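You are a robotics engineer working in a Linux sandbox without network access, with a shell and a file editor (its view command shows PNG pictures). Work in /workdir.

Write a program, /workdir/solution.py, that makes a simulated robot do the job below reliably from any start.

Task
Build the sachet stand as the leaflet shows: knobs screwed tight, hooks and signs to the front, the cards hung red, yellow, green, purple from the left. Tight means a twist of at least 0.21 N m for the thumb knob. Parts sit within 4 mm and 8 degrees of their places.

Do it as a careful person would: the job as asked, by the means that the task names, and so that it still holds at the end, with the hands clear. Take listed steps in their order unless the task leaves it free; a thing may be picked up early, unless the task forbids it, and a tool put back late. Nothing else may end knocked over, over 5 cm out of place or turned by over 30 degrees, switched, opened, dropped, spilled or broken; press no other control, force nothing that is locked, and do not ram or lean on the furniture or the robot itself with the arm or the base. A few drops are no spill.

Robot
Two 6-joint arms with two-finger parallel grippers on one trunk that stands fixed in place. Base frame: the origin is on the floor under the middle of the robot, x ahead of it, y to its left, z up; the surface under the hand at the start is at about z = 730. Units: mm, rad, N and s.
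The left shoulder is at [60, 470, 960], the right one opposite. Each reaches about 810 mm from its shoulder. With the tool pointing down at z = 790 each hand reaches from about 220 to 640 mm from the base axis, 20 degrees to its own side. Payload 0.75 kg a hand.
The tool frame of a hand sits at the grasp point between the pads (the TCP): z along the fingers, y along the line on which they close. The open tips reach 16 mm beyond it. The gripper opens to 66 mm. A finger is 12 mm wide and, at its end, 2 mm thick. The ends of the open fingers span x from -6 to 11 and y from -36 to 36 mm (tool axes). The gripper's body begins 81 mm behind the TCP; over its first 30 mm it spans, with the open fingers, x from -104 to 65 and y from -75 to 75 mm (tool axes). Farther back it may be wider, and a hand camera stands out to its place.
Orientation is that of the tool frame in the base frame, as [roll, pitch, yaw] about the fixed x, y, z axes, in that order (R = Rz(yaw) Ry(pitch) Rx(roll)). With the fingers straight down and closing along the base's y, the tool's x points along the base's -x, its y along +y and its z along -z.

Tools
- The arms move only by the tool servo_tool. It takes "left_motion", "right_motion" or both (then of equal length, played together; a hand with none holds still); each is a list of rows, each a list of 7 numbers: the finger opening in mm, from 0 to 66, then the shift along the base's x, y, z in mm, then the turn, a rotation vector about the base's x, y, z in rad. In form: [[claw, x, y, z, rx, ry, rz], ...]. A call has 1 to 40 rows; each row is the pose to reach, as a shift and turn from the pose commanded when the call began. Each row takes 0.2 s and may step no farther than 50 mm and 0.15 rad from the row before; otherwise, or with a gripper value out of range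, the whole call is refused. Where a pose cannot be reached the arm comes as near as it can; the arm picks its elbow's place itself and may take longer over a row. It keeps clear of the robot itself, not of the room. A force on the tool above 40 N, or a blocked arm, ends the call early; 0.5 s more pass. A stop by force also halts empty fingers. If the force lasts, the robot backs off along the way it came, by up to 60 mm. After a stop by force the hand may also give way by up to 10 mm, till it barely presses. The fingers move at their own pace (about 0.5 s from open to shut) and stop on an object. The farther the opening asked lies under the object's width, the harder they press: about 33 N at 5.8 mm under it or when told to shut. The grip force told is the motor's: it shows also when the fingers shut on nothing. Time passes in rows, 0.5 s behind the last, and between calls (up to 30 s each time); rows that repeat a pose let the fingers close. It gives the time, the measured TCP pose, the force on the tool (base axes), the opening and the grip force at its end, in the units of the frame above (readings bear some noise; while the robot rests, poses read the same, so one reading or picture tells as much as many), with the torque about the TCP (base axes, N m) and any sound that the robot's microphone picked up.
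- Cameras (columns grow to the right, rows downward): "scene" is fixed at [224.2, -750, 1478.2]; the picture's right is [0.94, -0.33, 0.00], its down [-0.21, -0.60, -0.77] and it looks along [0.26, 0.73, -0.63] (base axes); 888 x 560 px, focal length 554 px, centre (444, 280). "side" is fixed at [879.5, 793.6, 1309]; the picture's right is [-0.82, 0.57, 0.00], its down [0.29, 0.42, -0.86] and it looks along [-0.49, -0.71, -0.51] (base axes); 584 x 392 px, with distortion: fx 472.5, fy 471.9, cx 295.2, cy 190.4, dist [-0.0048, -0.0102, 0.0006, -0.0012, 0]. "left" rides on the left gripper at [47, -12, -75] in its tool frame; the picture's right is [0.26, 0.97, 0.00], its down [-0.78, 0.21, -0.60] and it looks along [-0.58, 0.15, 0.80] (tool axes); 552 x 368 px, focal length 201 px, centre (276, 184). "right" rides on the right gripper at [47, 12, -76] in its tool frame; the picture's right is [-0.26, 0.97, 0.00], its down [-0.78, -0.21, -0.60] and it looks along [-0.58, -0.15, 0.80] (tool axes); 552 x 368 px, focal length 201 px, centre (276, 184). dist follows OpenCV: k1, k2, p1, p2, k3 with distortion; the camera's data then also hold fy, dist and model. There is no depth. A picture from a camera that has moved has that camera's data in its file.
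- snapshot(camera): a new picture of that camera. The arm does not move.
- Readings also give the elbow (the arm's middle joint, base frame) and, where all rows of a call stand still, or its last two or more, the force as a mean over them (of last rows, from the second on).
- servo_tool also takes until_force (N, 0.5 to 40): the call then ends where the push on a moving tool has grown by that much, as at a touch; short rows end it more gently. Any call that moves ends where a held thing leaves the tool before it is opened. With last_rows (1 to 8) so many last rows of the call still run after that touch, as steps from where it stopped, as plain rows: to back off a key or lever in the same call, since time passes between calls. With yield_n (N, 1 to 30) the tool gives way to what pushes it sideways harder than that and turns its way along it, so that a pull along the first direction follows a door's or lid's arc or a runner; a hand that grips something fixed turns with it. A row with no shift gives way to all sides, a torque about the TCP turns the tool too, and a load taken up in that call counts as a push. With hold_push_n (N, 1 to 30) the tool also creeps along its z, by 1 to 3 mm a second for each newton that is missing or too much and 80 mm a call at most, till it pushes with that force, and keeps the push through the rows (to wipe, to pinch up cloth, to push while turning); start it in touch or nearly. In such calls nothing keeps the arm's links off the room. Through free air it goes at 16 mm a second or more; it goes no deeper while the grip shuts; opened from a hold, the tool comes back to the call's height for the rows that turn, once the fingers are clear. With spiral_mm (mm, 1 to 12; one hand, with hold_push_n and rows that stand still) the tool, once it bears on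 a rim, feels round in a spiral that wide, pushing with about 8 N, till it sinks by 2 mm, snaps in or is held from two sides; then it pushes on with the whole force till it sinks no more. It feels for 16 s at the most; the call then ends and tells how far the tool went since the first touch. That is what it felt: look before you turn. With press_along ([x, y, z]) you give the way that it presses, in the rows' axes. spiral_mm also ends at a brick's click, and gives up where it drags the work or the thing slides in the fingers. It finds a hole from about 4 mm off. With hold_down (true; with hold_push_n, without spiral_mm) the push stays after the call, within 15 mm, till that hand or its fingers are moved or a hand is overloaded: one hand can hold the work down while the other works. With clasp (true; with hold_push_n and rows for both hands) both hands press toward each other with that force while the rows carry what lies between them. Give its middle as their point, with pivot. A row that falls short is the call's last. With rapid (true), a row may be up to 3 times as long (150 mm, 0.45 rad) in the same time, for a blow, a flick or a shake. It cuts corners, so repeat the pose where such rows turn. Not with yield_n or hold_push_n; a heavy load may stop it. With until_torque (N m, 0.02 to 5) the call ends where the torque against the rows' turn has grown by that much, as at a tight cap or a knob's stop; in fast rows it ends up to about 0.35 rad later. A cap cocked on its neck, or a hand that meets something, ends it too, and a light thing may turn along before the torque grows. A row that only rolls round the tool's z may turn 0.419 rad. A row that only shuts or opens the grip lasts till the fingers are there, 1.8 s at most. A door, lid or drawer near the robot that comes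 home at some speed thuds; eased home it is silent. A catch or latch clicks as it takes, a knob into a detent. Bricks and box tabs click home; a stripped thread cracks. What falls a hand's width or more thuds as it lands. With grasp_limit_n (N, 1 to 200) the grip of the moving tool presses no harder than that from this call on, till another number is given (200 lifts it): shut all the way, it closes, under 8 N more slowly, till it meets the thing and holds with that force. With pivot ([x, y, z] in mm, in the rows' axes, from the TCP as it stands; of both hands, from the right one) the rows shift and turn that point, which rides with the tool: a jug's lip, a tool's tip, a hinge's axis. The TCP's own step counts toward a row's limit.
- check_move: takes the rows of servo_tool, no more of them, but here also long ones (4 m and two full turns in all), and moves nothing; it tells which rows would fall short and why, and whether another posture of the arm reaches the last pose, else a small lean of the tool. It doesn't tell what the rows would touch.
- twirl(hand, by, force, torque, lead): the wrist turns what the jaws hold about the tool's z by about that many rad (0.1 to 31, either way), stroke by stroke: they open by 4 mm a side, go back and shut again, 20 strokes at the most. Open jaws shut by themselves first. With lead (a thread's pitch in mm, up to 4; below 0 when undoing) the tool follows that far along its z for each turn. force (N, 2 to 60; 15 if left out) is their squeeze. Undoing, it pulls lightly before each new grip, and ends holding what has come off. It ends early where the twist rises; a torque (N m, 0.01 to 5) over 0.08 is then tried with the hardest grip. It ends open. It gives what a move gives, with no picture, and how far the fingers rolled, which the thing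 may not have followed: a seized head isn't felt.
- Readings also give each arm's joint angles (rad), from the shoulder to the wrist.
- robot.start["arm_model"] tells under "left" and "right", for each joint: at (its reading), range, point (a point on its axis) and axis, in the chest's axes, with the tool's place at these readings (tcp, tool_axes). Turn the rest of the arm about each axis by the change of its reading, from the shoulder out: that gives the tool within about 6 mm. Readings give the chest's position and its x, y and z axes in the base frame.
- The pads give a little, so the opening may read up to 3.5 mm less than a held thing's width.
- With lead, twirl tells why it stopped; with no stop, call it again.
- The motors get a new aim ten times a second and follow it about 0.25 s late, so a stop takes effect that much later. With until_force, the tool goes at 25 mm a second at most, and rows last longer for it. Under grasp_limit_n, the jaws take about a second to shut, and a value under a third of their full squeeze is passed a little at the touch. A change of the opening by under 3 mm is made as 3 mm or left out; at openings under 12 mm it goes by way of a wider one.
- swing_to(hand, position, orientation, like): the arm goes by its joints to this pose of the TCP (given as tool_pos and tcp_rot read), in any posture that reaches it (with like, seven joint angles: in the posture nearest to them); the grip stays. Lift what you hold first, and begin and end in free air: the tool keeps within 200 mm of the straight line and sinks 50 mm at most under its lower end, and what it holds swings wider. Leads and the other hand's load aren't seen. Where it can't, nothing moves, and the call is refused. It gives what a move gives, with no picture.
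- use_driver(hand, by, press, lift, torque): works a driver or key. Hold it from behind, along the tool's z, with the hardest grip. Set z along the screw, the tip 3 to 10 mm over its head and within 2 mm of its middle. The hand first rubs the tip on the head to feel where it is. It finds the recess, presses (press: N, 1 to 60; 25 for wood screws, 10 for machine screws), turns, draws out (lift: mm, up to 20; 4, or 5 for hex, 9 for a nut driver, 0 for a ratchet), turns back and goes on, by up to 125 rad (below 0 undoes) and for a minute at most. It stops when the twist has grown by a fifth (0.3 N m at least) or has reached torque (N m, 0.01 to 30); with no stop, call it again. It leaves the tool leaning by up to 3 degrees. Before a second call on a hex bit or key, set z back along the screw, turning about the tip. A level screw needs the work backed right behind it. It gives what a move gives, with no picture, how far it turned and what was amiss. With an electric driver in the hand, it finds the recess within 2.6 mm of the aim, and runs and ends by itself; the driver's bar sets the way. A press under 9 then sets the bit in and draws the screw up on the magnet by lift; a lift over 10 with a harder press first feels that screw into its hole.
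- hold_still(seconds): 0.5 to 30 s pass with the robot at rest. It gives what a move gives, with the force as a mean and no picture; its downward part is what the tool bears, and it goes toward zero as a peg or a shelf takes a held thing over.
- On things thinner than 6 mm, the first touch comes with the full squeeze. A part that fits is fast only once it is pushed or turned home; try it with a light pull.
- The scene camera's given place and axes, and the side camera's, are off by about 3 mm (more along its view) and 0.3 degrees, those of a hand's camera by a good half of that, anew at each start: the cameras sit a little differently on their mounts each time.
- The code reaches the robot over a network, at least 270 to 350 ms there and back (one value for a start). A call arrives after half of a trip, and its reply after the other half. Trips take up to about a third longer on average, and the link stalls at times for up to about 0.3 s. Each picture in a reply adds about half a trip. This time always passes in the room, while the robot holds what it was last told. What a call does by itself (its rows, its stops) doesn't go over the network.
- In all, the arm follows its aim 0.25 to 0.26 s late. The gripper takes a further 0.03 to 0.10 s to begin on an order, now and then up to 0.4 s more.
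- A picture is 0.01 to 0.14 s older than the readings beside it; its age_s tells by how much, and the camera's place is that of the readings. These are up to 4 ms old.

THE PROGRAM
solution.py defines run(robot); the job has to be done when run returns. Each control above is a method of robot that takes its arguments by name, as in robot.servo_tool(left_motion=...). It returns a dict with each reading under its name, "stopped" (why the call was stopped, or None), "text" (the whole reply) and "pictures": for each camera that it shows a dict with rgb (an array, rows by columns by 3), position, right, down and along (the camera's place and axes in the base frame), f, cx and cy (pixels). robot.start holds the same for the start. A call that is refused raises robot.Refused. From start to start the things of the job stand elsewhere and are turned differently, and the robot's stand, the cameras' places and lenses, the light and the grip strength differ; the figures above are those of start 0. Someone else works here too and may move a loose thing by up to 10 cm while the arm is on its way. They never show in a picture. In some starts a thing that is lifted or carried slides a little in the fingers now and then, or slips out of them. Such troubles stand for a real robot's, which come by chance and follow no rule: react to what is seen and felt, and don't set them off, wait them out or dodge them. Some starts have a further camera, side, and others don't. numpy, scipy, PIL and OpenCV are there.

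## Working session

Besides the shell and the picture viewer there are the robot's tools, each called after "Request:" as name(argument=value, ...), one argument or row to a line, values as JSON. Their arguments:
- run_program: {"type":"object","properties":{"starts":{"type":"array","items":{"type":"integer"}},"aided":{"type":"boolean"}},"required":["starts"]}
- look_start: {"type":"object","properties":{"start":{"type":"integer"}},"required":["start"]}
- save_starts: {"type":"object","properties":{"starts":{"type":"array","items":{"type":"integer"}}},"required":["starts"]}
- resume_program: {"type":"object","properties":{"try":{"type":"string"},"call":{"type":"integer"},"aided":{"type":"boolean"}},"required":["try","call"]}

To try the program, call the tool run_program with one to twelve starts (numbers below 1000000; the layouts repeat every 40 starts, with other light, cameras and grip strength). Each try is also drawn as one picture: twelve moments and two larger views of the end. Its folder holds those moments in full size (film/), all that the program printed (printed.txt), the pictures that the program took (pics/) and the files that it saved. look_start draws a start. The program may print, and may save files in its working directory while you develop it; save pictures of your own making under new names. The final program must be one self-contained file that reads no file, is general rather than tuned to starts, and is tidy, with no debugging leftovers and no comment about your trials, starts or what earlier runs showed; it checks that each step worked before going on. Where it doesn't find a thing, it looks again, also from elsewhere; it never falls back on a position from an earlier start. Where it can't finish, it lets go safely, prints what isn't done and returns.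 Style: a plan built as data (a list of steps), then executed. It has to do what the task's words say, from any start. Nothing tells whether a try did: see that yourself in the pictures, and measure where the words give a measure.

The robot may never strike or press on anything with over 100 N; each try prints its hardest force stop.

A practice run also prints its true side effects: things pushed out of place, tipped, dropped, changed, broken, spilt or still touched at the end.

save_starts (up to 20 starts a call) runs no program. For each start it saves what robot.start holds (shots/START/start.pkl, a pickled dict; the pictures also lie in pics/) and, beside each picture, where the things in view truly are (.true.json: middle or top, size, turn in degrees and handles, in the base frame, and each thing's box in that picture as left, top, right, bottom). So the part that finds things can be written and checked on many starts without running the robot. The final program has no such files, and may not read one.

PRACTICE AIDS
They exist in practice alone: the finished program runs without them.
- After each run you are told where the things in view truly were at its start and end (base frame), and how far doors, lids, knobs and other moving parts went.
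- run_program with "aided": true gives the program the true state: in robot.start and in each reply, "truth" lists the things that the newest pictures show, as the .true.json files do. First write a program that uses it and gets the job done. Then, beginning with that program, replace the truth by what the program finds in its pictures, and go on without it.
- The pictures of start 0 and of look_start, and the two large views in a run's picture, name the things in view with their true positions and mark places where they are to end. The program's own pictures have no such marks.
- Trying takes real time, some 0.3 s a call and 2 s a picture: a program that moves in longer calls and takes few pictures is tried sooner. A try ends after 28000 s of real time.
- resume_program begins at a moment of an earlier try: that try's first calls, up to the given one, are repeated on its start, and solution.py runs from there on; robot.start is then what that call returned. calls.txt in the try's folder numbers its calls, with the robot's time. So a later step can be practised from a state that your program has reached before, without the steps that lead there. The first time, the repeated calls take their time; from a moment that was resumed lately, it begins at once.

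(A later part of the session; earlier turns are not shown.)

```bash
cd /workdir; cat src/k_foot.py src/l_seat.py
```

```text
# ---------------------------------------------------------------- bringing the foot within reach

GYRATION, STRIDE, SOCKET_GRIP = 155.0, 25.0, 30.0
LEANS = np.array([[0, 0], [1, 0], [-1, 0], [0, 1], [0, -1]]) * np.sin(rad(30))
HOLDS = [(hand, np.array(socket, float), lean) for hand in HANDS for socket in SOCKETS for lean in LEANS]


def turned(vectors, yaw):
    c, s = np.cos(yaw), np.sin(yaw)
    return np.stack([c * vectors[..., 0] - s * vectors[..., 1], s * vectors[..., 0] + c * vectors[..., 1]], -1)


def dragged(states, sockets, shifts):
    """Where the foot (x, y, yaw) gets to when one of its sockets is pulled over the table like a pin."""
    lever = turned(sockets, states[:, 2])
    swing = (lever[:, 0] * shifts[:, 1] - lever[:, 1] * shifts[:, 0]) / (GYRATION ** 2 + (lever ** 2).sum(1))
    return np.c_[states[:, :2] + lever + shifts - turned(lever, swing), wrap(states[:, 2] + swing)]


def half_depth(states):
    """How far the foot reaches from its middle along the base's x."""
    return 152 * np.abs(np.cos(states[..., 2])) + 62 * np.abs(np.sin(states[..., 2]))


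def room_on_table(states, outlines):
    """The distance from the foot to the nearest of some rectangles, each given by its four corners."""
    own = states[:, None, :2] + turned(rectangle(0, 0, 304, 124)[None], states[:, None, 2])
    room = np.full(len(states), np.inf)
    for outline in outlines:
        sides = np.broadcast_to(unit(np.diff(outline[:3], axis=0)), (len(states), 2, 2))
        axes = np.concatenate([sides, unit(np.diff(own[:, :3], axis=1))], 1).transpose(0, 2, 1)
        a, b = own @ axes, outline @ axes
        room = np.minimum(room, np.maximum(a.min(1) - b.max(1), b.min(1) - a.max(1)).max(1))
    return room


def drag_plan(start, held, toll, graspable, arrived):
    """The cheapest row of (hold, foot state) to a good place; changes of grip and tight spots cost extra."""
    sockets = np.array([HOLDS[h][1] for h in range(len(HOLDS))])
    strides = STRIDE * ring(0, 0, 1, 12)
    seen = np.zeros((len(HOLDS), 90, 90, 90), bool)
    waiting = {}

    def queue(cost, states, hold, parents):
        waiting.setdefault(cost, []).append(np.c_[states, hold, parents])

    for hold in range(len(HOLDS)):
        queue(0 if hold == held else 8, start[None], [hold], [-1])
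    reached, regripped = np.zeros((0, 5)), np.zeros(seen.shape[1:], bool)
    while waiting:
        cost = min(waiting)
        nodes = np.vstack(waiting.pop(cost))
        cells = np.floor(nodes[:, :3] / [15, 15, rad(4)]).astype(int) % 90
        keys, index = np.unique(np.ravel_multi_index((nodes[:, 3].astype(int), *cells.T), seen.shape), return_index=True)
        index = index[~seen.ravel()[keys]]
        index = index[graspable(nodes[index, :3], nodes[index, 3].astype(int))]
        tolls = toll(nodes[index, :3])
        index, tolls = index[tolls >= 0], tolls[tolls >= 0]
        nodes, cells, numbers = nodes[index], cells[index], len(reached) + np.arange(len(index))
        hold = nodes[:, 3].astype(int)
        seen[(hold, *cells.T)] = True
        reached = np.vstack([reached, nodes])
        misfit = arrived(nodes[:, :3])
        if len(nodes) and misfit.min() < 1:
            path, number = [], numbers[misfit.argmin()]
            while number >= 0:
                path.insert(0, (int(reached[number, 3]), reached[number, :3]))
                number = int(reached[number, 4])
            return path
        for extra in set(tolls):
            each = np.repeat(np.flatnonzero(tolls == extra), len(strides))
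            moved = dragged(nodes[each, :3], sockets[hold[each]], np.resize(strides, (len(each), 2)))
            queue(cost + 1 + extra, moved, hold[each], numbers[each])
        fresh = np.flatnonzero(~regripped[tuple(cells.T)])
        regripped[tuple(cells.T)] = True
        for other in range(len(HOLDS) if len(fresh) else 0):
            queue(cost + 8 + bool(HOLDS[other][2].any()), nodes[fresh, :3], np.full(len(fresh), other), numbers[fresh])
    return None


class FootWork(Hands):
    def foot_state(self):
        T = self.pose("foot")
        return np.array([T[0, 3], T[1, 3], yaw_of(T)])

    def outline(self, name):
        return corners(placed(self.pose(name), SHAPES[name].boxes[:1]))[0, [0, 4, 6, 2], :2]

    def outlines(self):
        """What the foot must not run into on the table."""
        return [self.outline(n) for n in self.things() if n != "foot" and self.estimate.frames[n].parent is None]

    def awkwardness(self, states):
        """How ill a place suits the stand: it should face the robot, near the table's edge, each stud in a hand's reach."""
        studs = states[:, None, :2] + turned(np.array(SOCKETS, float)[None], states[:, None, 2])
        reach = np.min([norm(studs - shoulder(hand)[:2], axis=2) for hand in HANDS], 0).max(1)
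        yaw = wrap(states[:, 2] + np.pi / 2)
        overhang = self.edge + half_depth(states) - states[:, 0]
        cost = (states[:, 0] - self.edge) + 0.4 * np.abs(states[:, 1]) + 2 * np.abs(deg(yaw)) + 4 * np.maximum(reach - 540, 0)
        hooks = np.array([self.pose(n)[:2, 3] for n in self.things() if "hook" in n])
        cost += np.maximum(95 - (np.abs(studs[:, :, None] - hooks) * [0.7, 1]).max(3).min((1, 2)), 0)
        return cost + 4 * np.maximum(np.maximum(overhang, TRUNK_FRONT + 102 - states[:, 0]), 0) + 4 * np.maximum(6 - room_on_table(states, self.outlines()), 0)

    def least_awkwardness(self):
        x, y, yaw = np.meshgrid(self.edge + np.arange(64, 130, 6), np.arange(-300, 200, 5), rad(np.arange(-114, -65, 3)))
        return self.awkwardness(np.c_[x.ravel(), y.ravel(), yaw.ravel()]).min()

    def socket_grips(self, hold):
        _, socket, lean = HOLDS[hold]
        approach = np.r_[lean, -np.sqrt(1 - lean @ lean)]
        return [grip_at(np.r_[socket, SOCKET_GRIP], closing, approach) for closing in (X, -X, Y, -Y) if closing @ approach == 0]

    def plan_drag(self, enough, barred, held, nudge, overhang):
        """The foot may nudge a tray a little, and hang over the table's edge a little: any farther and it catches there."""
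        start, outlines = self.foot_state(), self.outlines()
        least = min(-nudge, room_on_table(start[None], outlines)[0] - 0.5)
        front = min(start[0] - half_depth(start) - 1, self.edge - overhang)
        back = max(start[0] + half_depth(start) + 1, self.fixed[1, 0, 0] - self.fixed[1, 4, 0] - 10)
        tall = np.array([self.pose(n)[:2, 3] for n in self.things() if "card" in n or "post" in n])
        shoulders, sockets, leans = (np.array(v) for v in zip(*[(shoulder(h), s, lean) for h, s, lean in HOLDS]))

        def toll(states):
            depth, room = half_depth(states), room_on_table(states, outlines)
            tolls = np.array([14, 5, 1, 0])[np.digitize(room, [-3, 3, 10])] + np.digitize(self.edge + depth - states[:, 0], [10, 20, 30])
            return np.where((states[:, 0] - depth > front) & (states[:, 0] + depth < back) & (room > least), tolls, -1)

        def graspable(states, hold):
            point, lean = states[:, :2] + turned(sockets[hold], states[:, 2]), turned(leans[hold], states[:, 2])
            clear = norm((point - 95 * lean)[:, None] - tall, axis=2).min(1, initial=999) > 95
            clear &= point[:, 0] > TRUNK_FRONT + 62 + 55 * norm(lean, axis=1) + 200 * np.maximum(lean[:, 0], 0)
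            for bad, state in barred:
                clear &= (hold != bad) | (norm(states[:, :2] - state[:2], axis=1) + 150 * np.abs(wrap(states[:, 2] - state[2])) > 22)
            return clear & (norm(point - 205 * lean - shoulders[hold, :2], axis=1) < 580)

        return drag_plan(start, held, toll, graspable, lambda states: self.awkwardness(states) / enough)

    def stroke(self, hand, grip, states):
        """Readings that carry a gripped socket through as many of these foot states as the arm can."""
        arm, obstacles, path = self.arms[hand], self.obstacles(hand, ["foot", OTHER[hand]]), []
        for x, y, yaw in states:
            q = arm.solve(flat(x, y, TABLE, yaw) @ grip)
            if joint_room(q) < 0.03 or path and np.abs(q - path[-1]).max() > 0.7 or self.clearance(hand, [q], obstacles, 46)[0] < 9:
                break
            path.append(q)
        return path

    def leave_socket(self, hand):
        self.rest(hand)
        self.fingers(hand, 52)
        self.back_off(hand)
        self.estimate.loosen("foot", spread(1, 0, 0, 0.5))
        self.look(hand, self.near("foot", 450))

    def bring_foot(self):
        """Drags the heavy foot by its sockets to the station, a short way at a time."""
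        enough, hold, grip, barred, plan = self.least_awkwardness() + 22, None, None, [], None
        for attempt in range(60):
            now = self.foot_state()
            if not plan or len(plan) == 1 or norm(now[:2] - plan[0][1][:2]) + 150 * abs(wrap(now[2] - plan[0][1][2])) > 14:
                plan = (self.plan_drag(enough + attempt, barred, hold, 8, 30)
                        or self.plan_drag(enough + attempt + 40, barred, hold, 18, 45))
            if plan is None:
                raise Trouble("there is no way to bring the foot within reach")
            while len(plan) > 1 and plan[0][0] != plan[1][0]:
                plan.pop(0)
            states = [now] + [state for _, state in takewhile(lambda node: node[0] == plan[0][0], plan[1:])]
            if hold is not None and (len(plan) == 1 or plan[0][0] != hold or not self.holds_on(HOLDS[hold][0], grip, states)):
                self.leave_socket(HOLDS[hold][0])
                hold = None
            if len(plan) == 1:
                return
            hand, socket, _ = HOLDS[plan[0][0]]
            if hold is None:
                grip = max(self.socket_grips(plan[0][0]), key=lambda g: self.stroke_merit(hand, g, states))
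                feasible = len(self.stroke(hand, grip, states))
                if feasible < min(3, len(states)):
                    barred, plan = barred + [(plan[0][0], states[feasible])], None
                    continue
                self.park(OTHER[hand])
                self.reach_for(hand, "foot", grip, 52)
                if not 27 < self.fingers(hand, 0) < 36:
                    raise Lost("foot", "is not between the fingers")
                hold = plan[0][0]
            count = min(6, len(self.stroke(hand, grip, states)))
            plan = plan[max(count - 1, 0):]
            if count < 2 or self.pull(hand, socket, grip, states[:count]) < 8:
                barred, plan = barred + [(hold, states[1])], None
        raise Trouble("the foot did not get within reach")

    def holds_on(self, hand, grip, states):
        """Tells whether the fingers are still low enough on the socket, and the arm can go on."""
        height = apply(self.arms[hand].true_pose(), PAD)[2] - TABLE
        return height < SOCKET_GRIP + 13 and len(self.stroke(hand, grip, states)) > 1

    def stroke_merit(self, hand, grip, states):
        path = self.stroke(hand, grip, states)
        return len(path) - 0.1 * max((abs(q[5]) for q in path), default=0)

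    def pull(self, hand, socket, grip, states):
        """The foot holds the arm back, so the arm aims a little beyond; a stop by force only ends the stroke early."""
        arm, start = self.arms[hand], apply(self.arms[hand].true_pose(), PAD)
        poses = [flat(x, y, TABLE, yaw) @ grip for x, y, yaw in states]
        poses.append(shifted(poses[-1], 9 * unit(poses[-1][:3, 3] - poses[-2][:3, 3])))
        self.urge(hand, [arm.solve(between(a, b, share)) for a, b in zip(poses, poses[1:]) for share in (0.5, 1)])
        pad = apply(arm.true_pose(), PAD)
        yaw = states[np.argmin([norm(apply(T, PAD) - pad) for T in poses[:-1]])][2]
        self.estimate.put("foot", None, flat(*(pad[:2] - turned(socket, yaw)), TABLE, yaw), spread(0.5, 0.05, 0.1))
        self.estimate.loosen("foot", spread(5, 0, 0, 6), pose((*socket, 0)))
        brushed = [tray for tray in TRAYS if room_on_table(np.array(states), [self.outline(tray)]).min() < 12]
        for tray in brushed:
            self.estimate.loosen(tray, spread(5, 0, 0, 2))
        if not 27 < arm.gap < 36:
            raise Lost("foot", "slipped out of the fingers")
        self.look(hand, ["foot", *brushed])
        picture = self.snap("scene")
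        self.look("scene", ["foot", *brushed], picture)
        self.roll_call(picture)
        return norm(pad - start)


# ---------------------------------------------------------------- putting a held part into its seat

@dataclass
class Seat:
    """Where a part belongs on another, and how it finds its way in. Vectors are in the part's axes.

    The part comes down tilted so that its leading corner enters first, a little inside the hole. It is then rubbed
    toward that corner of the hole and from side to side until it drops in.
    """
    on: str
    place: np.ndarray
    depth: float
    corner: tuple = (0, 0, 0)
    tilt: tuple = (0, 0)
    inset: tuple = (0, 0)
    slide: tuple = (0, 0)
    rub: tuple = (3, 3)
    press: float = 4.0
    force: float = 7.0
    aim: float = 0.8
    dip: float = 1.5
    toll: float = 0.0
    play: tuple = (0.5, 1.5, 0.2, 1.5)
    droop: float = 0.0
    skill: str = "insert"

    def frame(self, estimate):
        return estimate.pose(self.on) @ self.place

    def approach(self, height, tilted=1.0, inset=1.0):
        """The part's pose against its seated one, with its leading corner at that height above the rim."""
        toward = np.sign(self.corner[:2])
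        R = turn(tilted * rad([-self.tilt[1] * toward[1], self.tilt[0] * toward[0], 0]))
        return pose(np.r_[-inset * toward * self.inset, self.depth + height] + self.corner - R @ self.corner, R)


CREEP = np.r_[0.6, 0.1, 0.6, rad([0.15, 1.2, 0.15])]
SLIDE = np.r_[4, 0.2, 4, rad([0.5, 7, 0.5])]


class Seating(FootWork):
    misses = 0

    def presume(self, name, seat):
        """Takes a part to rest in its seat, with no more doubt than its play there."""
        T = inv(self.pose(seat.on)) @ seat.frame(self.estimate) @ pose(R=Rx(rad(seat.droop)))
        self.estimate.put(name, seat.on, T, np.zeros(6))
        self.estimate.loosen(name, spread(*seat.play), pose(seat.corner))

    def held_point(self, hand, point):
        arm = self.arms[hand]
        return apply(self.estimate.relative(arm.held, arm.tool), point)

    def offset(self, name, seat):
        """How far a part's leading corner is from its place, in the part's axes."""
        return apply(inv(seat.frame(self.estimate)) @ self.pose(name), seat.corner) - seat.corner

    def swayed(self, hand, q, point, shift):
        """Readings at which the wrist alone has moved a point of the tool sideways."""
        J = jacobian(hand, q, apply(forward(hand, q), point))[[0, 1, 5], 3:] * [[1], [1], [60]]
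        return q + np.r_[0, 0, 0, np.linalg.solve(J.T @ J + 400 * np.eye(3), J.T @ np.r_[shift[:2], 0])]

    def feel_in(self, hand, seat, vigour=1.0, rounds=2.5):
        """Lands the part on the rim and rubs it about."""
        arm, frame, point = self.arms[hand], seat.frame(self.estimate), self.held_point(hand, seat.corner)
        axes, start = frame[:3, :2], self.offset(arm.held, seat)[2] - seat.depth
        drop = lambda height: arm.solve(self.tool_for(hand, frame @ seat.approach(height)))
        path = [arm.q + drop(height) - drop(start) for height in np.linspace(start, min(start - 2, -seat.dip), 4)[1:]]
        landed = path[-1]
        path += [landed] * 2
        for share in np.linspace(0, 1, int(8 * rounds) + 1)[1:]:
            angle = 2 * np.pi * rounds * share
            shift = np.sign(seat.corner[:2]) * seat.slide * share + vigour * np.sqrt(share) * np.multiply(seat.rub, [np.cos(angle), np.sin(angle)])
            path.append(self.swayed(hand, landed, point, axes @ shift))
        path += [self.swayed(hand, landed, point, axes @ (np.sign(seat.corner[:2]) * seat.slide))] * 2
        force = np.r_[0, 0, 0, 0.4, np.linspace(0.8, 1.2, len(path) - 4)] * seat.press
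        self.urge(hand, path, np.outer(force, arm.pressing(point, -Z)))

    def push_home(self, hand, seat, way, force, rock=1.5):
        """Brings the part upright over the middle of its seat, then pushes it down by that much, rocking a little."""
        arm = self.arms[hand]
        now, sunk, count = arm.true_pose(), self.sunk(hand, seat), int(way / 3) + 1
        upright = self.tool_for(hand, seat.frame(self.estimate) @ seat.approach(-sunk, 0, 0))
        path = [arm.solve(between(now, upright, share, PAD)) for share in (0.5, 1, 1)]
        path += [arm.solve(shifted(upright, -Z * way * (i + 1) / count)) for i in range(count)]
        path += [self.swayed(hand, path[-1], PAD, shift) for shift in ring(0, 0, rock, 5)] + path[-1:]
        forces = np.r_[[0.5 * seat.press] * 3, np.linspace(seat.press, force, count), [force] * 6]
        self.urge(hand, path, np.outer(forces, arm.pressing(PAD, -Z)))

    def pads_on(self, name):
        return self.estimate.relative(self.estimate.frames[name].parent, name) @ pose(PAD)

    def call_witness(self, hand, seat):
        """Takes the idle hand's camera to where it tells most about how the held part stands to its seat."""
        arm, idle, estimate = self.arms[hand], self.arms[OTHER[hand]], self.estimate
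        name, picture, point = arm.held, self.snap(hand), apply(self.pose(arm.held), seat.corner)
        seated = arm.boxes(arm.solve(self.tool_for(hand, seat.frame(estimate))), 50)
        obstacles, names = {idle.hand: np.concatenate([self.obstacles(idle.hand), seated])}, {name, *self.near(seat.on, 200)}
        outlooks = [self.easiest([o for far in (160, 230) for o in self.outlooks(idle.hand, point, far, way, far / 20)], obstacles)
                    for way in slants((35, 55, 75), 30)]
        before, posture, options = estimate.save(), (idle.q, idle.load), []
        estimate.loosen(name, SLIDE, self.pads_on(name))
        estimate.P = prior = estimate.forecast(picture, names) + 0.05 * estimate.P
        picture.name = idle.hand
        for outlook in filter(lambda outlook: outlook.hand, outlooks):
            idle.q, estimate.P = idle.solve(outlook.pose), prior
            idle.load = gravity_load(idle.hand, idle.q)
            estimate.P = estimate.forecast(self.masked(picture), names)
            options.append((np.sqrt(np.trace(estimate.doubt(name, seat.on, seat.corner)[:3, :3])) + 0.012 * outlook.cost, outlook.pose))
        estimate.restore(before)
        (idle.q, idle.load), self.witness = posture, ()
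        for _, T in sorted(options, key=cost_of)[:3]:
            with suppress(NoWay):
                self.travel(idle.hand, T)
                self.witness = (idle.hand,)
                return

    def watch(self, hand, marks, cameras=()):
        """Looks at the surroundings of a held part, then at the part, which may have slid in the fingers."""
        name, pads = self.arms[hand].held, self.pads_on(self.arms[hand].held)
        pictures = [self.snap(camera) for camera in (*self.witness, hand, *cameras) if camera in self.grey]
        marks = [n for n in marks if n != name]
        fits = [self.look(picture.name, marks, picture) for picture in pictures]
        shares = [fit.share for fit in fits if sum(fit.counts.values()) > 150]
        if shares and max(shares) < 0.45:
            raise Lost(marks[0])
        self.estimate.loosen(name, CREEP, pads)
        self.suspect(pictures[:len(self.witness) + 1], name, SLIDE, pads)
        for picture in pictures:
            self.look(picture.name, [name], picture)
        return pictures

    def hover(self, hand, seat, height, marks, error=(0, 0)):
        """Holds the part just above the rim, as well aimed as the joints allow."""
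        arm = self.arms[hand]
        for cameras in (() if self.witness else ("scene", "side"), (), ()):
            self.watch(hand, marks, cameras)
            goal = self.tool_for(hand, seat.frame(self.estimate) @ seat.approach(height) @ pose((*error, 0)))
            point, within = self.held_point(hand, seat.corner), tolerance(seat.aim, 2.5, 0.9)
            if arm.fewest_joints(goal, point, within)[1] < 1.4:
                return
            self.settle(hand, goal, within, point, 3)

    def sunk(self, hand, seat):
        return seat.depth - self.offset(self.arms[hand].held, seat)[2]

    def lift(self, hand, snug, beyond=12.0):
        """Raises the held part; while it is still snug in a seat, in short pulls, so that it does not wedge."""
        arm = self.arms[hand]
        start, last, rock, up = arm.true_pose(), -9.0, 1.0, self.pose(arm.held)[:3, 2]
        up = up if snug and angle_between(up, Z) < 6 else Z
        for _ in range(int(snug / 12) + 8):
            risen = arm.true_pose()[2, 3] - start[2, 3]
            if risen > snug - 4:
                if risen < snug + beyond - 6:
                    clear = self.line(hand, shifted(start, max(snug + 6, risen + 6) * up), 8)
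                    far = arm.solve(within_reach(hand, shifted(start, max(snug + beyond, risen + 12) * up), 600))
                    self.follow(hand, clear + [far] * bool(joint_room(far) > 0))
                return
            rock, last = (1.0 if risen > last + 3 else min(rock + 1.5, 6)), risen
            path = self.line(hand, shifted(start, (risen + (14 if rock == 1 else 8)) * up), 4)
            path += path[-1:] * 4 * (rock > 1)
            path = [self.swayed(hand, q, PAD, shift) for q, shift in zip(path, ring(0, 0, rock, len(path)))] + path[-1:]
            self.urge(hand, path, arm.pressing(PAD, (0.5 + rock) * Z))
        self.rest(hand)
        raise Trouble(f"the {arm.held} is stuck")

    def press_in(self, hand, seat):
        """Pushes a part that has found its seat all the way home; tells whether it got there."""
        slow = 0
        while slow < (3 if self.sunk(hand, seat) > 5 else 1) and self.sunk(hand, seat) > 0.5:
            before = self.sunk(hand, seat)
            way = np.clip(seat.depth - before, 1, 4 if slow else 5 if before < 4 else 8 if before < 20 else 14)
            self.push_home(hand, seat, way, seat.force, 1.5 + 1.5 * slow)
            if self.sunk(hand, seat) > seat.depth - 2.5:
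                return True
            slow = slow + 1 if self.sunk(hand, seat) < before + 2.5 else 0
        return False

    def insert(self, hand, seat):
        """Puts the held part into its seat, or lifts it out and tries again, aiming ever wider round the seat."""
        self.travel(hand, self.tool_for(hand, seat.frame(self.estimate) @ seat.approach(20)))
        self.call_witness(hand, seat)
        marks = self.near(seat.on, 200)
        for _ in range(6):
            wide = np.clip(self.misses - 1, 0, 8) ** 0.5
            self.hover(hand, seat, 5, marks, wide * np.array([np.cos(2.4 * self.misses), np.sin(2.4 * self.misses)]))
            self.feel_in(hand, seat, 1 + 0.4 * min(self.misses, 3))
            if self.press_in(hand, seat):
                self.rest(hand)
                self.watch(hand, marks)
                if self.sunk(hand, seat) > max(seat.depth - 4, 0.4 * seat.depth):
                    return
            self.misses += 1
            self.lift(hand, self.sunk(hand, seat))
        raise Trouble(f"the {self.arms[hand].held} does not go in")

    def set_down(self, hand, seat):
        """Lowers the held part onto a flat place until it bears on it."""
        arm = self.arms[hand]
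        self.travel(hand, self.tool_for(hand, seat.frame(self.estimate) @ seat.approach(20)))
        self.watch(hand, self.near(arm.held), ("scene", "side"))
        self.urge(hand, self.line(hand, self.tool_for(hand, seat.frame(self.estimate) @ seat.approach(-2)), 4))
        self.rest(hand)

    def sits(self, name, seat):
        return bool(np.all(np.abs(self.offset(name, seat)) < 3.5 + 2 * spread(*seat.play)[:3]))

    def let_go(self, hand, seat, opening):
        """Leaves the held part in its seat, and sees that it sits there."""
        self.fingers(hand, opening)
        name = self.release(hand, seat.on)
        self.presume(name, seat)
        self.back_off(hand)
        pictures = self.verify(hand, name, self.near(name, 200), spread(4, 5))
        self.witness, self.misses = (), 0
        if not self.sits(name, seat):
            raise Trouble(f"the {name} does not sit in its place")
        self.presume(name, seat)
        for picture in pictures:
            self.look(picture.name, [name], picture)
```

```bash
cd /workdir; cat src/m_ways.py src/n_bar.py src/o_knobs.py src/p_cards.py src/z_job.py
```

```text
# ---------------------------------------------------------------- how each part is held and where it may go

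@dataclass
class Grip:
    """The tool's pose on a part. Taking the part may tip it by the skew."""
    cost: float
    pose: np.ndarray
    skew: np.ndarray = field(default_factory=pose)


def grips_about(points, closings, leans, toll=0.08, short=0.0):
    """The fingers lean about the line on which they close, above zero with the camera on top, and stop short of a point."""
    return [Grip(toll * abs(lean) + 3 * (lean < 0) + extra, backed(grip_at(point, closing, turn(rad(lean) * closing) @ -Z), short))
            for *point, extra in points for closing in closings for lean in leans]


@dataclass
class Kind:
    grips: list
    width: float
    opening: float
    snug: float


CARD_GRIPS = grips_about([(-13, 0, 145, 0), (13, 0, 145, 0)], (Y, -Y), (0, 20, 32, 44))
KINDS = {
    "plate": Kind(grips_about([(0, 0, 42, 0)], (Y, -Y), (0, 15, 30, 45, -20)), 4, 24, 14),
    "header": Kind(grips_about([(0, 0, 52, 0)], (Y, -Y), (0, 15, 30, 45, -20)), 4, 24, 14),
    "post": Kind(grips_about([(0, 0, 100, 0), (0, 0, 125, 2)], (X, Y, -X, -Y), (55, 70, 82), 0)
                 + grips_about([(0, 0, 100, 12)], (X, Y, -X, -Y), (55, 70, 85), 0, short=5), 20, 38, 42),
    "bar": Kind(grips_about([(0, 0, 12, 0), (0, 0, 15, 4), (0, 0, 18.5, 25), (-30, 0, 13, 6), (30, 0, 13, 6), (-60, 0, 13, 18), (60, 0, 13, 18)],
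                            (Y, -Y), (0, 12, 24, 34, -12, -24, -34)), 34, 52, 0),
    "knob": Kind(grips_about([(0, 0, 13.5, 0)], np.c_[ring(0, 0, 1, 8), np.zeros(8)], (0, 18, 32, 45, 58, -22, -38)), 27.7, 46, 0),
    "hook": Kind(grips_about([(0, 0, 14, 0)], (X, -X), (0, 15, 30, 42, -20))
                 + grips_about([(0, 0, 10, 20)], (Y, -Y), (0, 25, 42, -25, -44), short=13.5), 14, 28, 12),
    "card": Kind(CARD_GRIPS + [Grip(grip.cost + 12, grip.pose, pose(R=Rx(rad(3)))) for grip in CARD_GRIPS], 1.5, 20, 30)}


def socket_seats(side):
    return [Seat("foot", flat(*SOCKETS[side], 8, k * np.pi / 2), 42, (10, 10, 0), (2, 2), (1.5, 1.5), (4, 4), (2, 2)) for k in range(4)]


def hole_seat(on, x, y, z):
    return Seat(on, pose((x, y, z)), 12, (3.5, 3.5, -12), (2, 2), (0.3, 0.3), (0.5, 0.5), (2, 2), dip=4,
                play=(0.4, 1.4, 0.4, 1.5), droop=2.7)


PLATE_SEAT = Seat("foot", pose((0, HOLDER_Y, 8)), 10.5, (35, 0, 0), (3, 0), (2.5, 0), (6, 0), (0, 6))


class Ways(Seating):
    def free_places(self, name, count=150):
        """Seats on the table and on the trays where a part stands clear of everything else."""
        trays, seats = [(inv(self.pose(n)), SHAPES[n].boxes[0]) for n in TRAYS], []
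        obstacles, boxes = np.concatenate([self.surroundings(name), self.fixed]), SHAPES[name].boxes.copy()
        boxes[:, 4] += [10, 10, -1.5]
        for x, y, yaw in self.random.uniform((self.edge + 45, -500, -np.pi), (600, 600, np.pi), (4000, 3)):
            raised = any(np.all(np.abs(apply(back, (x, y, 0)) - box[0])[:2] < box[4, :2] - 30) for back, box in trays)
            T = flat(x, y, TABLE + 8 * raised - corners(SHAPES[name].boxes)[..., 2].min(), yaw)
            if len(seats) < count and separation(placed(T, boxes), obstacles, 1).min() > 0:
                seats.append(Seat("left tray", inv(self.pose("left tray")) @ T, 0, toll=8, play=(3, 5, 3, 3), skill="set_down"))
        return seats

    def fitness(self, name, T, free, holds, taking):
        """The strain of each of these (hand, grip) on a part between one pose and another, where it has come free."""
        kind, out = KINDS[kind_of(name)], {}
        obstacles = {hand: self.obstacles(hand, [name, OTHER[hand]]) for hand in HANDS}
        for hand, number in holds:
            grip = kind.grips[number]
            held, cost = grip.skew @ grip.pose if taking else grip.pose, 0.0
            for share, tool in ((1, T @ held), (0.3, backed(T @ held, STANDOFF + 3)), (0.3, free @ held)):
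                cost += share * self.strain(hand, tool, kind.opening, obstacles[hand]) if cost < np.inf else 0
            if cost < np.inf:
                out[hand, number] = cost
        return out

    def way_for(self, name, free, goals, relays, shunned):
        """The cheapest row of (hand, grip, seat) that takes a part to one of its goals, by way of a relay if that is better."""
        def at(seat, holds):
            T = seat.frame(self.estimate)
            return self.fitness(name, T, T @ seat.approach(22), holds, False)

        def cheapest(first, second, seat):
            legs = [(first[hold] + strain + grips[hold[1]].cost + seat.toll, [(*hold, seat)]) for hold, strain in second.items() if hold in first]
            return min(legs, key=cost_of, default=(np.inf, []))

        grips = KINDS[kind_of(name)].grips
        every = [(hand, number) for hand in HANDS for number in range(len(grips))]
        start = {hold: cost + 10 * shunned.count((name, *hold)) for hold, cost in self.fitness(name, self.pose(name), free, every, True).items()}
        ends = [(seat, at(seat, every)) for seat in goals]
        best = min((cheapest(start, end, seat) for seat, end in ends), key=cost_of)
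        for relay in relays(name) if best[0] > 14 else ():
            there = cheapest(start, at(relay, start), relay)
            if there[0] + 10 < best[0]:
                again = at(relay, {hold for _, end in ends for hold in end})
                onward = min((cheapest(again, end, seat) for seat, end in ends), key=cost_of)
                best = min(best, (there[0] + 10 + onward[0], there[1] + onward[1]), key=cost_of)
        return best


# ---------------------------------------------------------------- the cross bar

STUD_LENGTH = STUD_TOP - POST_LENGTH


class Studs(Seat):
    """The bar's seat on the two studs as they stand; the hole that is its leading corner lies right over its stud."""

    def frame(self, estimate):
        foot = estimate.pose("foot")
        tops = sorted((apply(estimate.relative(f"post {i}", "foot"), (0, 0, STUD_TOP)) for i in (1, 2)), key=lambda p: p[0])
        R = Rz(np.arctan2(*(tops[1] - tops[0])[1::-1]))
        return foot @ pose(np.r_[tops[int(self.corner[0] > 0)][:2], self.place[2, 3]] - R @ self.corner, R)


def stud_seat(x, tilt=2.5):
    return Studs("foot", pose((0, SOCKETS[0][1], 8 + POST_LENGTH)), STUD_LENGTH, (x, 0, 0), (tilt, 0), rub=(6, 6), dip=4,
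                 play=(2, 0.3, 0.3, 0.6), skill="lay_bar")


class BarWork(Ways):
    def lay_bar(self, hand, seat):
        """Threads the bar on one stud, then on the other, and lowers it. It pivots in the fingers, which the camera sees."""
        self.travel(hand, self.tool_for(hand, seat.frame(self.estimate) @ seat.approach(18)))
        ends = [x for x, _ in SOCKETS[::-1]]
        for attempt in range(12):
            threaded = [x for x in ends if self.sunk(hand, stud_seat(x)) > 4.5]
            if len(threaded) == 2:
                self.press_in(hand, stud_seat(ends[0], 0))
                self.watch(hand, ["foot"])
                if min(self.sunk(hand, stud_seat(x)) for x in ends) > STUD_LENGTH - 5:
                    return self.rest(hand)
                continue
            seat = stud_seat(-threaded[0], -3.5) if threaded else stud_seat(ends[0])
            free = [f"post {i}" for i in (1, 2) if all(self.estimate.relative(f"post {i}", "foot")[0, 3] * x < 0 for x in threaded)]
            if attempt:
                self.slide(hand, self.tool_for(hand, seat.frame(self.estimate) @ seat.approach(8)), 4)
            self.hover(hand, seat, 4, ["foot", "plate", *free])
            self.feel_in(hand, seat)
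            self.watch(hand, ["foot"], ("scene",))
        raise Trouble("the bar does not go onto the studs")


# ---------------------------------------------------------------- the knobs

PITCH, LEAD_IN, THREAD, TIGHT, TWIST_RATE = 1.25, 5.0, 6.9, 0.42, 0.75


KNOB_PERCHES = [Seat("bar", flat(x, -2, BAR_THICKNESS, k * np.pi / 2), 0, play=(2, 0.5, 0.3, 8), skill="set_down")
                for x in (-108, -62, 0, 62, 108) for k in range(4)]


def knob_seats(post):
    return [Seat(post, flat(0, 0, STUD_TOP - LEAD_IN, k * np.pi / 2), LEAD_IN, rub=(3.5, 3.5), press=3, dip=3, force=5,
                 play=(0.5, 1, 1.5, 4)) for k in range(4)]


class KnobWork(BarWork):
    def knob_gap(self, name):
        return self.estimate.relative(name, "bar")[2, 3] - BAR_THICKNESS

    def straddle(self, name):
        """Puts the fingers of the better placed hand round a knob, on its axis and with the wrist wound back."""
        frame = self.estimate.frames[name]
        frame.base = frame.base @ pose(R=Rotation.align_vectors([self.pose(name)[2, :3]], [Z])[0].as_matrix())
        height = 20.0 - self.knob_gap(name)
        options = []
        for hand in HANDS:
            obstacles = self.obstacles(hand, [name, OTHER[hand]])
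            for grip in (pose((0, 0, height), Rz(k * np.pi / 4) @ DOWN) for k in range(8)):
                q = self.arms[hand].solve(self.pose(name) @ grip)
                options.append((self.strain(hand, self.pose(name) @ grip, 42, obstacles) + 40 * abs(SIDE[hand] * q[5] + 2.42), hand, grip))
        cost, hand, grip = min(options, key=lambda option: option[0])
        if cost == np.inf:
            raise Trouble(f"no hand can turn the {name}")
        self.park(OTHER[hand])
        self.reach_for(hand, name, grip, 42)
        return hand

    def screw(self, name):
        """Spins a knob down in long strokes of the wrist, then tightens it in short steps to a measured twist."""
        hand = self.straddle(name)
        arm = self.arms[hand]
        start, wound = arm.q[5], lambda: SIDE[hand] * (arm.q[5] - start)
        room = (HIGHEST[5] - 0.12 - SIDE[hand] * start) // (np.pi / 4) * np.pi / 4
        for stroke in range(16):
            if not 24 < self.fingers(hand, 0) < 31:
                raise Trouble(f"the fingers did not close on the {name}")
            free = min((self.knob_gap(name) - 0.55) / PITCH * 2 * np.pi, THREAD / PITCH * 2 * np.pi - stroke * room)
            if free > 0.5:
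                self.roll(hand, min(free, room), until_torque=0.2)
            for _ in range(30):
                if arm.twist >= TIGHT or wound() > room - 0.07:
                    break
                self.roll(hand, min(np.clip((TIGHT + 0.05 - abs(arm.twist)) / TWIST_RATE, 0.04, 0.39), room - wound()))
            twist = arm.twist
            if twist > 0.15:
                self.roll(hand, -twist / STIFFNESS[5] * 1000)
            self.fingers(hand, 42)
            if twist >= TIGHT:
                self.back_off(hand)
                return hand
            self.roll(hand, -np.round(wound() / (np.pi / 4)) * np.pi / 4)
            self.estimate.loosen(name, spread(0.1, 0.1, 1.2, 10))
            self.look(hand, [name, "bar"])
        raise Trouble(f"the {name} does not get tight")


# ---------------------------------------------------------------- the cards

HANG_Y, HANGING, THREADING = -36.0, 137.7, 130.5


class Wire(Seat):
    """A card's seat on a hook: it hangs plumb, halfway along the wire."""

    def frame(self, estimate):
        hole = apply(estimate.pose(self.on), self.place[:3, 3])
        return flat(*hole[:2], hole[2] - HANGING, yaw_of(estimate.pose("bar")))

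    def approach(self, height, *_):
        return pose((0, WIRE[2, 1] - HANG_Y - height - 6, WIRE[2, 2] - WIRE[1, 2] + HANGING - THREADING))


def card_seat(hook, y=HANG_Y):
    place = pose((0, y, np.interp(y, WIRE[::-1, 1], WIRE[::-1, 2])))
    return Wire(hook, place, 0, (0, 0, HANGING), play=(3, 2, 1, 6), skill="hang")


class CardWork(KnobWork):
    def on_wire(self, hand, hook, y, rise=HANGING - THREADING):
        """The tool's pose with the held card at that place along a hook's wire, raised so that the wire is in mid hole."""
        return self.tool_for(hand, shifted(card_seat(hook, y).frame(self.estimate), rise * Z))

    def hang(self, hand, seat):
        """Runs the card's hole along the wire from its tip, then lowers the card until it nearly hangs."""
        hook, tip, marks = seat.on, WIRE[2, 1], self.near(seat.on, 200)
        self.travel(hand, self.on_wire(hand, hook, tip - 28))
        self.call_witness(hand, seat)
        cameras = () if self.witness else ("scene", "side")
        self.watch(hand, marks, cameras)
        self.slide(hand, self.on_wire(hand, hook, tip - 10), 6)
        for _ in range(3):
            self.watch(hand, marks)
            goal, point = self.on_wire(hand, hook, tip - 10), self.held_point(hand, (0, 0, THREADING))
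            within = tolerance(1.8, 4, 3, axis=self.pose("bar")[:3, 1])
            if self.arms[hand].fewest_joints(goal, point, within)[1] < 1.3:
                break
            self.settle(hand, goal, within, point, 3)
        self.follow(hand, [self.arms[hand].solve(self.on_wire(hand, hook, y)) for y in np.linspace(tip - 4, HANG_Y, 9)])
        fits = [self.estimate.fit(picture, [hook]) for picture in self.watch(hand, marks, cameras)]
        undisturbed = np.average([fit.share for fit in fits], weights=[fit.counts[hook] + 0.01 for fit in fits]) > 0.44
        if not undisturbed or norm(self.offset(self.arms[hand].held, seat) - (HANGING - THREADING) * Z) > 9:
            raise Trouble("the wire has missed the card's hole")
        self.settle(hand, self.on_wire(hand, hook, HANG_Y, 1.5), tolerance(1.5, 2.5, 3), point, 2)

    def unhang(self, hand, hook):
        now = apply(self.estimate.relative(self.arms[hand].held, hook), (0, 0, THREADING))[1]
        places = np.r_[now, np.arange(now, WIRE[2, 1] - 28, -5)]
        self.follow(hand, [self.arms[hand].solve(self.on_wire(hand, hook, y)) for y in places])


# ---------------------------------------------------------------- the job

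LEFT, RIGHT, ATTEMPTS = 0, 1, 12
SIGN_SEATS = {"plate": PLATE_SEAT, "header": Seat("bar", pose((0, SLOT_Y, 4)), 10, (75, 0, 0), (1.5, 0), (2.5, 0), (6, 0), (0, 8))}


@dataclass
class Errand:
    """A part on its way: the hand that carries it, the seat that it goes to next, and whether that is its last."""
    name: str
    hand: str
    seat: Seat
    last: bool


class Job(CardWork):
    def __init__(self, robot):
        super().__init__(robot)
        self.fitted, self.seats, self.shunned, self.errand = {}, {}, [], None
        self.step, self.placed_by, self.again = None, {}, []

    def spare(self, kind):
        return [n for n in self.things() if kind_of(n) == kind and n not in self.fitted.values()]

    def unsettle(self):
        """Whatever was touched may have given way a little; the frame sways in its sockets and the hooks rock in their holes."""
        for name, seat in self.seats.items():
            if kind_of(name) == "hook":
                self.presume(name, seat)
        for name in BASES:
            self.estimate.loosen(name, spread(0.5, 0, 0, 0.15))
        if "bar" in self.fitted:
            self.estimate.loosen("bar", spread(1.5, 0.1, 0.1, 0.3))
            for side in (LEFT, RIGHT):
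                self.estimate.loosen(self.fitted["post", side], spread(0, 0.4, 0, 0), pose(POST_LENGTH * Z))

    def hook_under(self, name):
        parent = self.estimate.frames[name].parent
        return parent if parent and kind_of(parent) == "hook" else None

    def freed(self, name):
        """The pose in which a part has come free of where it is."""
        if self.hook_under(name):
            return self.pose(name) @ card_seat(self.hook_under(name)).approach(22)
        return shifted(self.pose(name), (KINDS[kind_of(name)].snug + 8) * Z)

    def pick_up(self, names, goals, relays):
        ways = {n: self.way_for(n, self.freed(n), goals, relays, self.shunned) for n in ([self.errand.name] if self.errand else names)}
        name = min(ways, key=lambda n: ways[n][0])
        if ways[name][0] == np.inf:
            raise Trouble(f"no hand can take the {name} to its place")
        ((hand, number, seat), *later), kind, hook = ways[name][1], KINDS[kind_of(name)], self.hook_under(name)
        self.errand = Errand(name, hand, seat, not later)
        self.shunned.append((name, hand, number))
        self.park(OTHER[hand])
        self.unsettle()
        self.take(hand, name, kind.grips[number], kind)
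        if hook:
            self.unhang(hand, hook)
        else:
            self.lift(hand, kind.snug, 25)

    def bring(self, role, names, goals, relays=lambda name: ()):
        """Takes one of these parts to one of the goals. It goes on from wherever an earlier attempt left the part."""
        for _ in range(6):
            if len(self.free_hands()) == 2:
                self.pick_up(names, goals, relays)
            errand = self.errand
            self.unsettle()
            getattr(self, errand.seat.skill)(errand.hand, errand.seat)
            self.let_go(errand.hand, errand.seat, KINDS[kind_of(errand.name)].opening)
            self.shunned = []
            if errand.last:
                self.fitted[role], self.seats[errand.name], self.errand = errand.name, errand.seat, None
                self.placed_by[errand.name] = self.step
                return
        raise Trouble(f"the {self.errand.name} does not get to its place")

    def vacant(self, seats):
        """Those of the seats that hold no part."""
        parts = np.array([self.pose(n)[:3, 3] for n in self.things() if n not in BASES])
        return [seat for seat in seats if norm(parts - seat.frame(self.estimate)[:3, 3], axis=1).min() > 14]

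    def fit_sign(self, name):
        self.bring(name, [name], [SIGN_SEATS[name]])

    def fit_post(self, side):
        self.bring(("post", side), self.spare("post"), socket_seats(side), lambda name: self.vacant(socket_seats(LEFT) * side))

    def fit_bar(self):
        self.bring("bar", ["bar"], [stud_seat(SOCKETS[RIGHT][0])], self.free_places)
        for side in (LEFT, RIGHT):
            post = self.fitted["post", side]
            R = self.estimate.relative(post, "bar")[:3, :3]
            self.estimate.put(post, "bar", pose((SOCKETS[side][0], 0, 0), R) @ pose(-POST_LENGTH * Z), np.zeros(6))
            self.estimate.loosen(post, spread(0.4, 0.8, 0.2, 1.5), pose(POST_LENGTH * Z))

    def fit_knob(self, side):
        self.bring(("knob", side), self.spare("knob"), knob_seats(self.fitted["post", side]), lambda name: self.vacant(KNOB_PERCHES))

    def tighten(self, side):
        self.unsettle()
        self.screw(self.fitted["knob", side])

    def fit_hook(self, number):
        *holes, goal = [hole_seat("bar", x, HOOK_Y, BAR_THICKNESS) for x in HOOK_HOLES[:number + 1]]
        holes += [hole_seat("left tray", *guess.base[:3, 3]) for guess in HOOK_RACK]
        self.bring(("hook", number), self.spare("hook"), [goal], lambda name: self.vacant(holes))

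    def fit_card(self, number):
        goal, *hooks = [card_seat(self.fitted["hook", n]) for n in range(number, 4)]
        self.bring(("card", number), [COLOURS[number] + " card"], [goal], lambda name: self.vacant(hooks))

    def inspect(self):
        """Looks the stand over. For a part that has left its seat, the step that put it there is to be done again."""
        self.unsettle()
        self.look_afresh()
        middle = apply(self.pose("bar"), (0, -20, -40))
        self.view(middle, 300, [self.view(middle, 300, (), HANDS, X - Z)], HANDS, X - Z)
        loose = [name for name in self.seats if kind_of(name) in ("plate", "hook", "card", "header")]
        for name in [name for name in loose if self.borne_out(name, self.views[-2:]) < -1.5]:
            self.refind(name)
            if not self.sits(name, self.seats[name]):
                self.fitted = {role: other for role, other in self.fitted.items() if other != name}
                self.again.append(self.placed_by[name])
                del self.seats[name]

    def clear_hands(self):
        for hand in HANDS:
            self.park(hand)

    def withdraw(self, hand):
        """Takes the strain off a hand and draws it back from whatever it is near."""
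        arm = self.arms[hand]
        self.rest(hand)
        if not arm.held and arm.opening == 0:
            self.fingers(hand, float(np.clip(arm.gap + 16, 20, 66)))
        if self.clearance(hand, [arm.q], self.obstacles(hand))[0] < 12:
            T = arm.true_pose()
            if not arm.held:
                self.slide(hand, backed(T, 40))
            elif kind_of(arm.held) == "card":
                self.slide(hand, shifted(T, -45 * self.pose(arm.held)[:3, 1]))
            else:
                self.lift(hand, KINDS[kind_of(arm.held)].snug)

    def recover(self, trouble):
        for hand in HANDS:
            self.withdraw(hand)
        self.witness = ()
        self.look_afresh()
        if isinstance(trouble, Lost):
            self.refind(trouble.name)

    def put_aside(self, hand):
        """Sets the held part down on the free place that suits the arm best."""
        name, obstacles = self.arms[hand].held, self.obstacles(hand)
        opening = KINDS[kind_of(name)].opening
        self.set_down(hand, min(self.free_places(name), key=lambda seat: self.strain(
            hand, self.tool_for(hand, seat.frame(self.estimate)), opening, obstacles)))
        self.fingers(hand, opening)
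        self.release(hand, None)
        self.back_off(hand)

    def stand_down(self):
        """Lets go and takes the hands clear, as far as that can be done."""
        for action, hand in product((self.withdraw, self.put_aside, self.park), HANDS):
            if action != self.put_aside or self.arms[hand].held:
                with suppress(Trouble, self.robot.Refused):
                    action(hand)

    def carry_out(self, step):
        """Tries a step until it has worked; tells whether it has."""
        self.step, trouble = step, None
        for _ in range(ATTEMPTS):
            try:
                if trouble:
                    self.recover(trouble)
                self.roll_call(self.snap("scene"))
                step.action(self, *step.arguments)
                return True
            except (Trouble, self.robot.Refused) as error:
                trouble = error
                print(f"{step.title}: {error}")
        return False


@dataclass
class Step:
    title: str
    action: callable
    arguments: tuple = ()


SIDES = {"right": RIGHT, "left": LEFT}
PLAN = [
    Step("find the trays and the foot", Job.find_bases),
    Step("find the parts on the right tray", Job.survey_right_tray),
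    Step("find the parts on the left tray", Job.survey_left_tray),
    Step("bring the foot within reach", Job.bring_foot),
    Step("put the price plate into its holder", Job.fit_sign, ("plate",)),
    *(Step(f"stand the {word} post in its socket", Job.fit_post, (side,)) for word, side in SIDES.items()),
    Step("lay the cross bar on the posts", Job.fit_bar),
    *(step for word, side in SIDES.items() for step in (Step(f"set the {word} knob on its stud", Job.fit_knob, (side,)),
                                                        Step(f"screw the {word} knob tight", Job.tighten, (side,)))),
    *(Step(f"put a hook into hole {number + 1}", Job.fit_hook, (number,)) for number in (3, 2, 1, 0)),
    *(Step(f"hang the {colour} card", Job.fit_card, (number,)) for number, colour in enumerate(COLOURS)),
    Step("put the header into the bar's slot", Job.fit_sign, ("header",)),
    Step("look the stand over", Job.inspect),
    Step("take the hands clear", Job.clear_hands)]


def run(robot):
    job, steps = Job(robot), list(PLAN)
    while steps and job.carry_out(steps[0]):
        steps, job.again = sorted(job.again, key=PLAN.index) + steps[1:], []
    if steps:
        job.stand_down()
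        print("Not done:", "; ".join(step.title for step in steps))
    else:
        print("The stand is built.")
```

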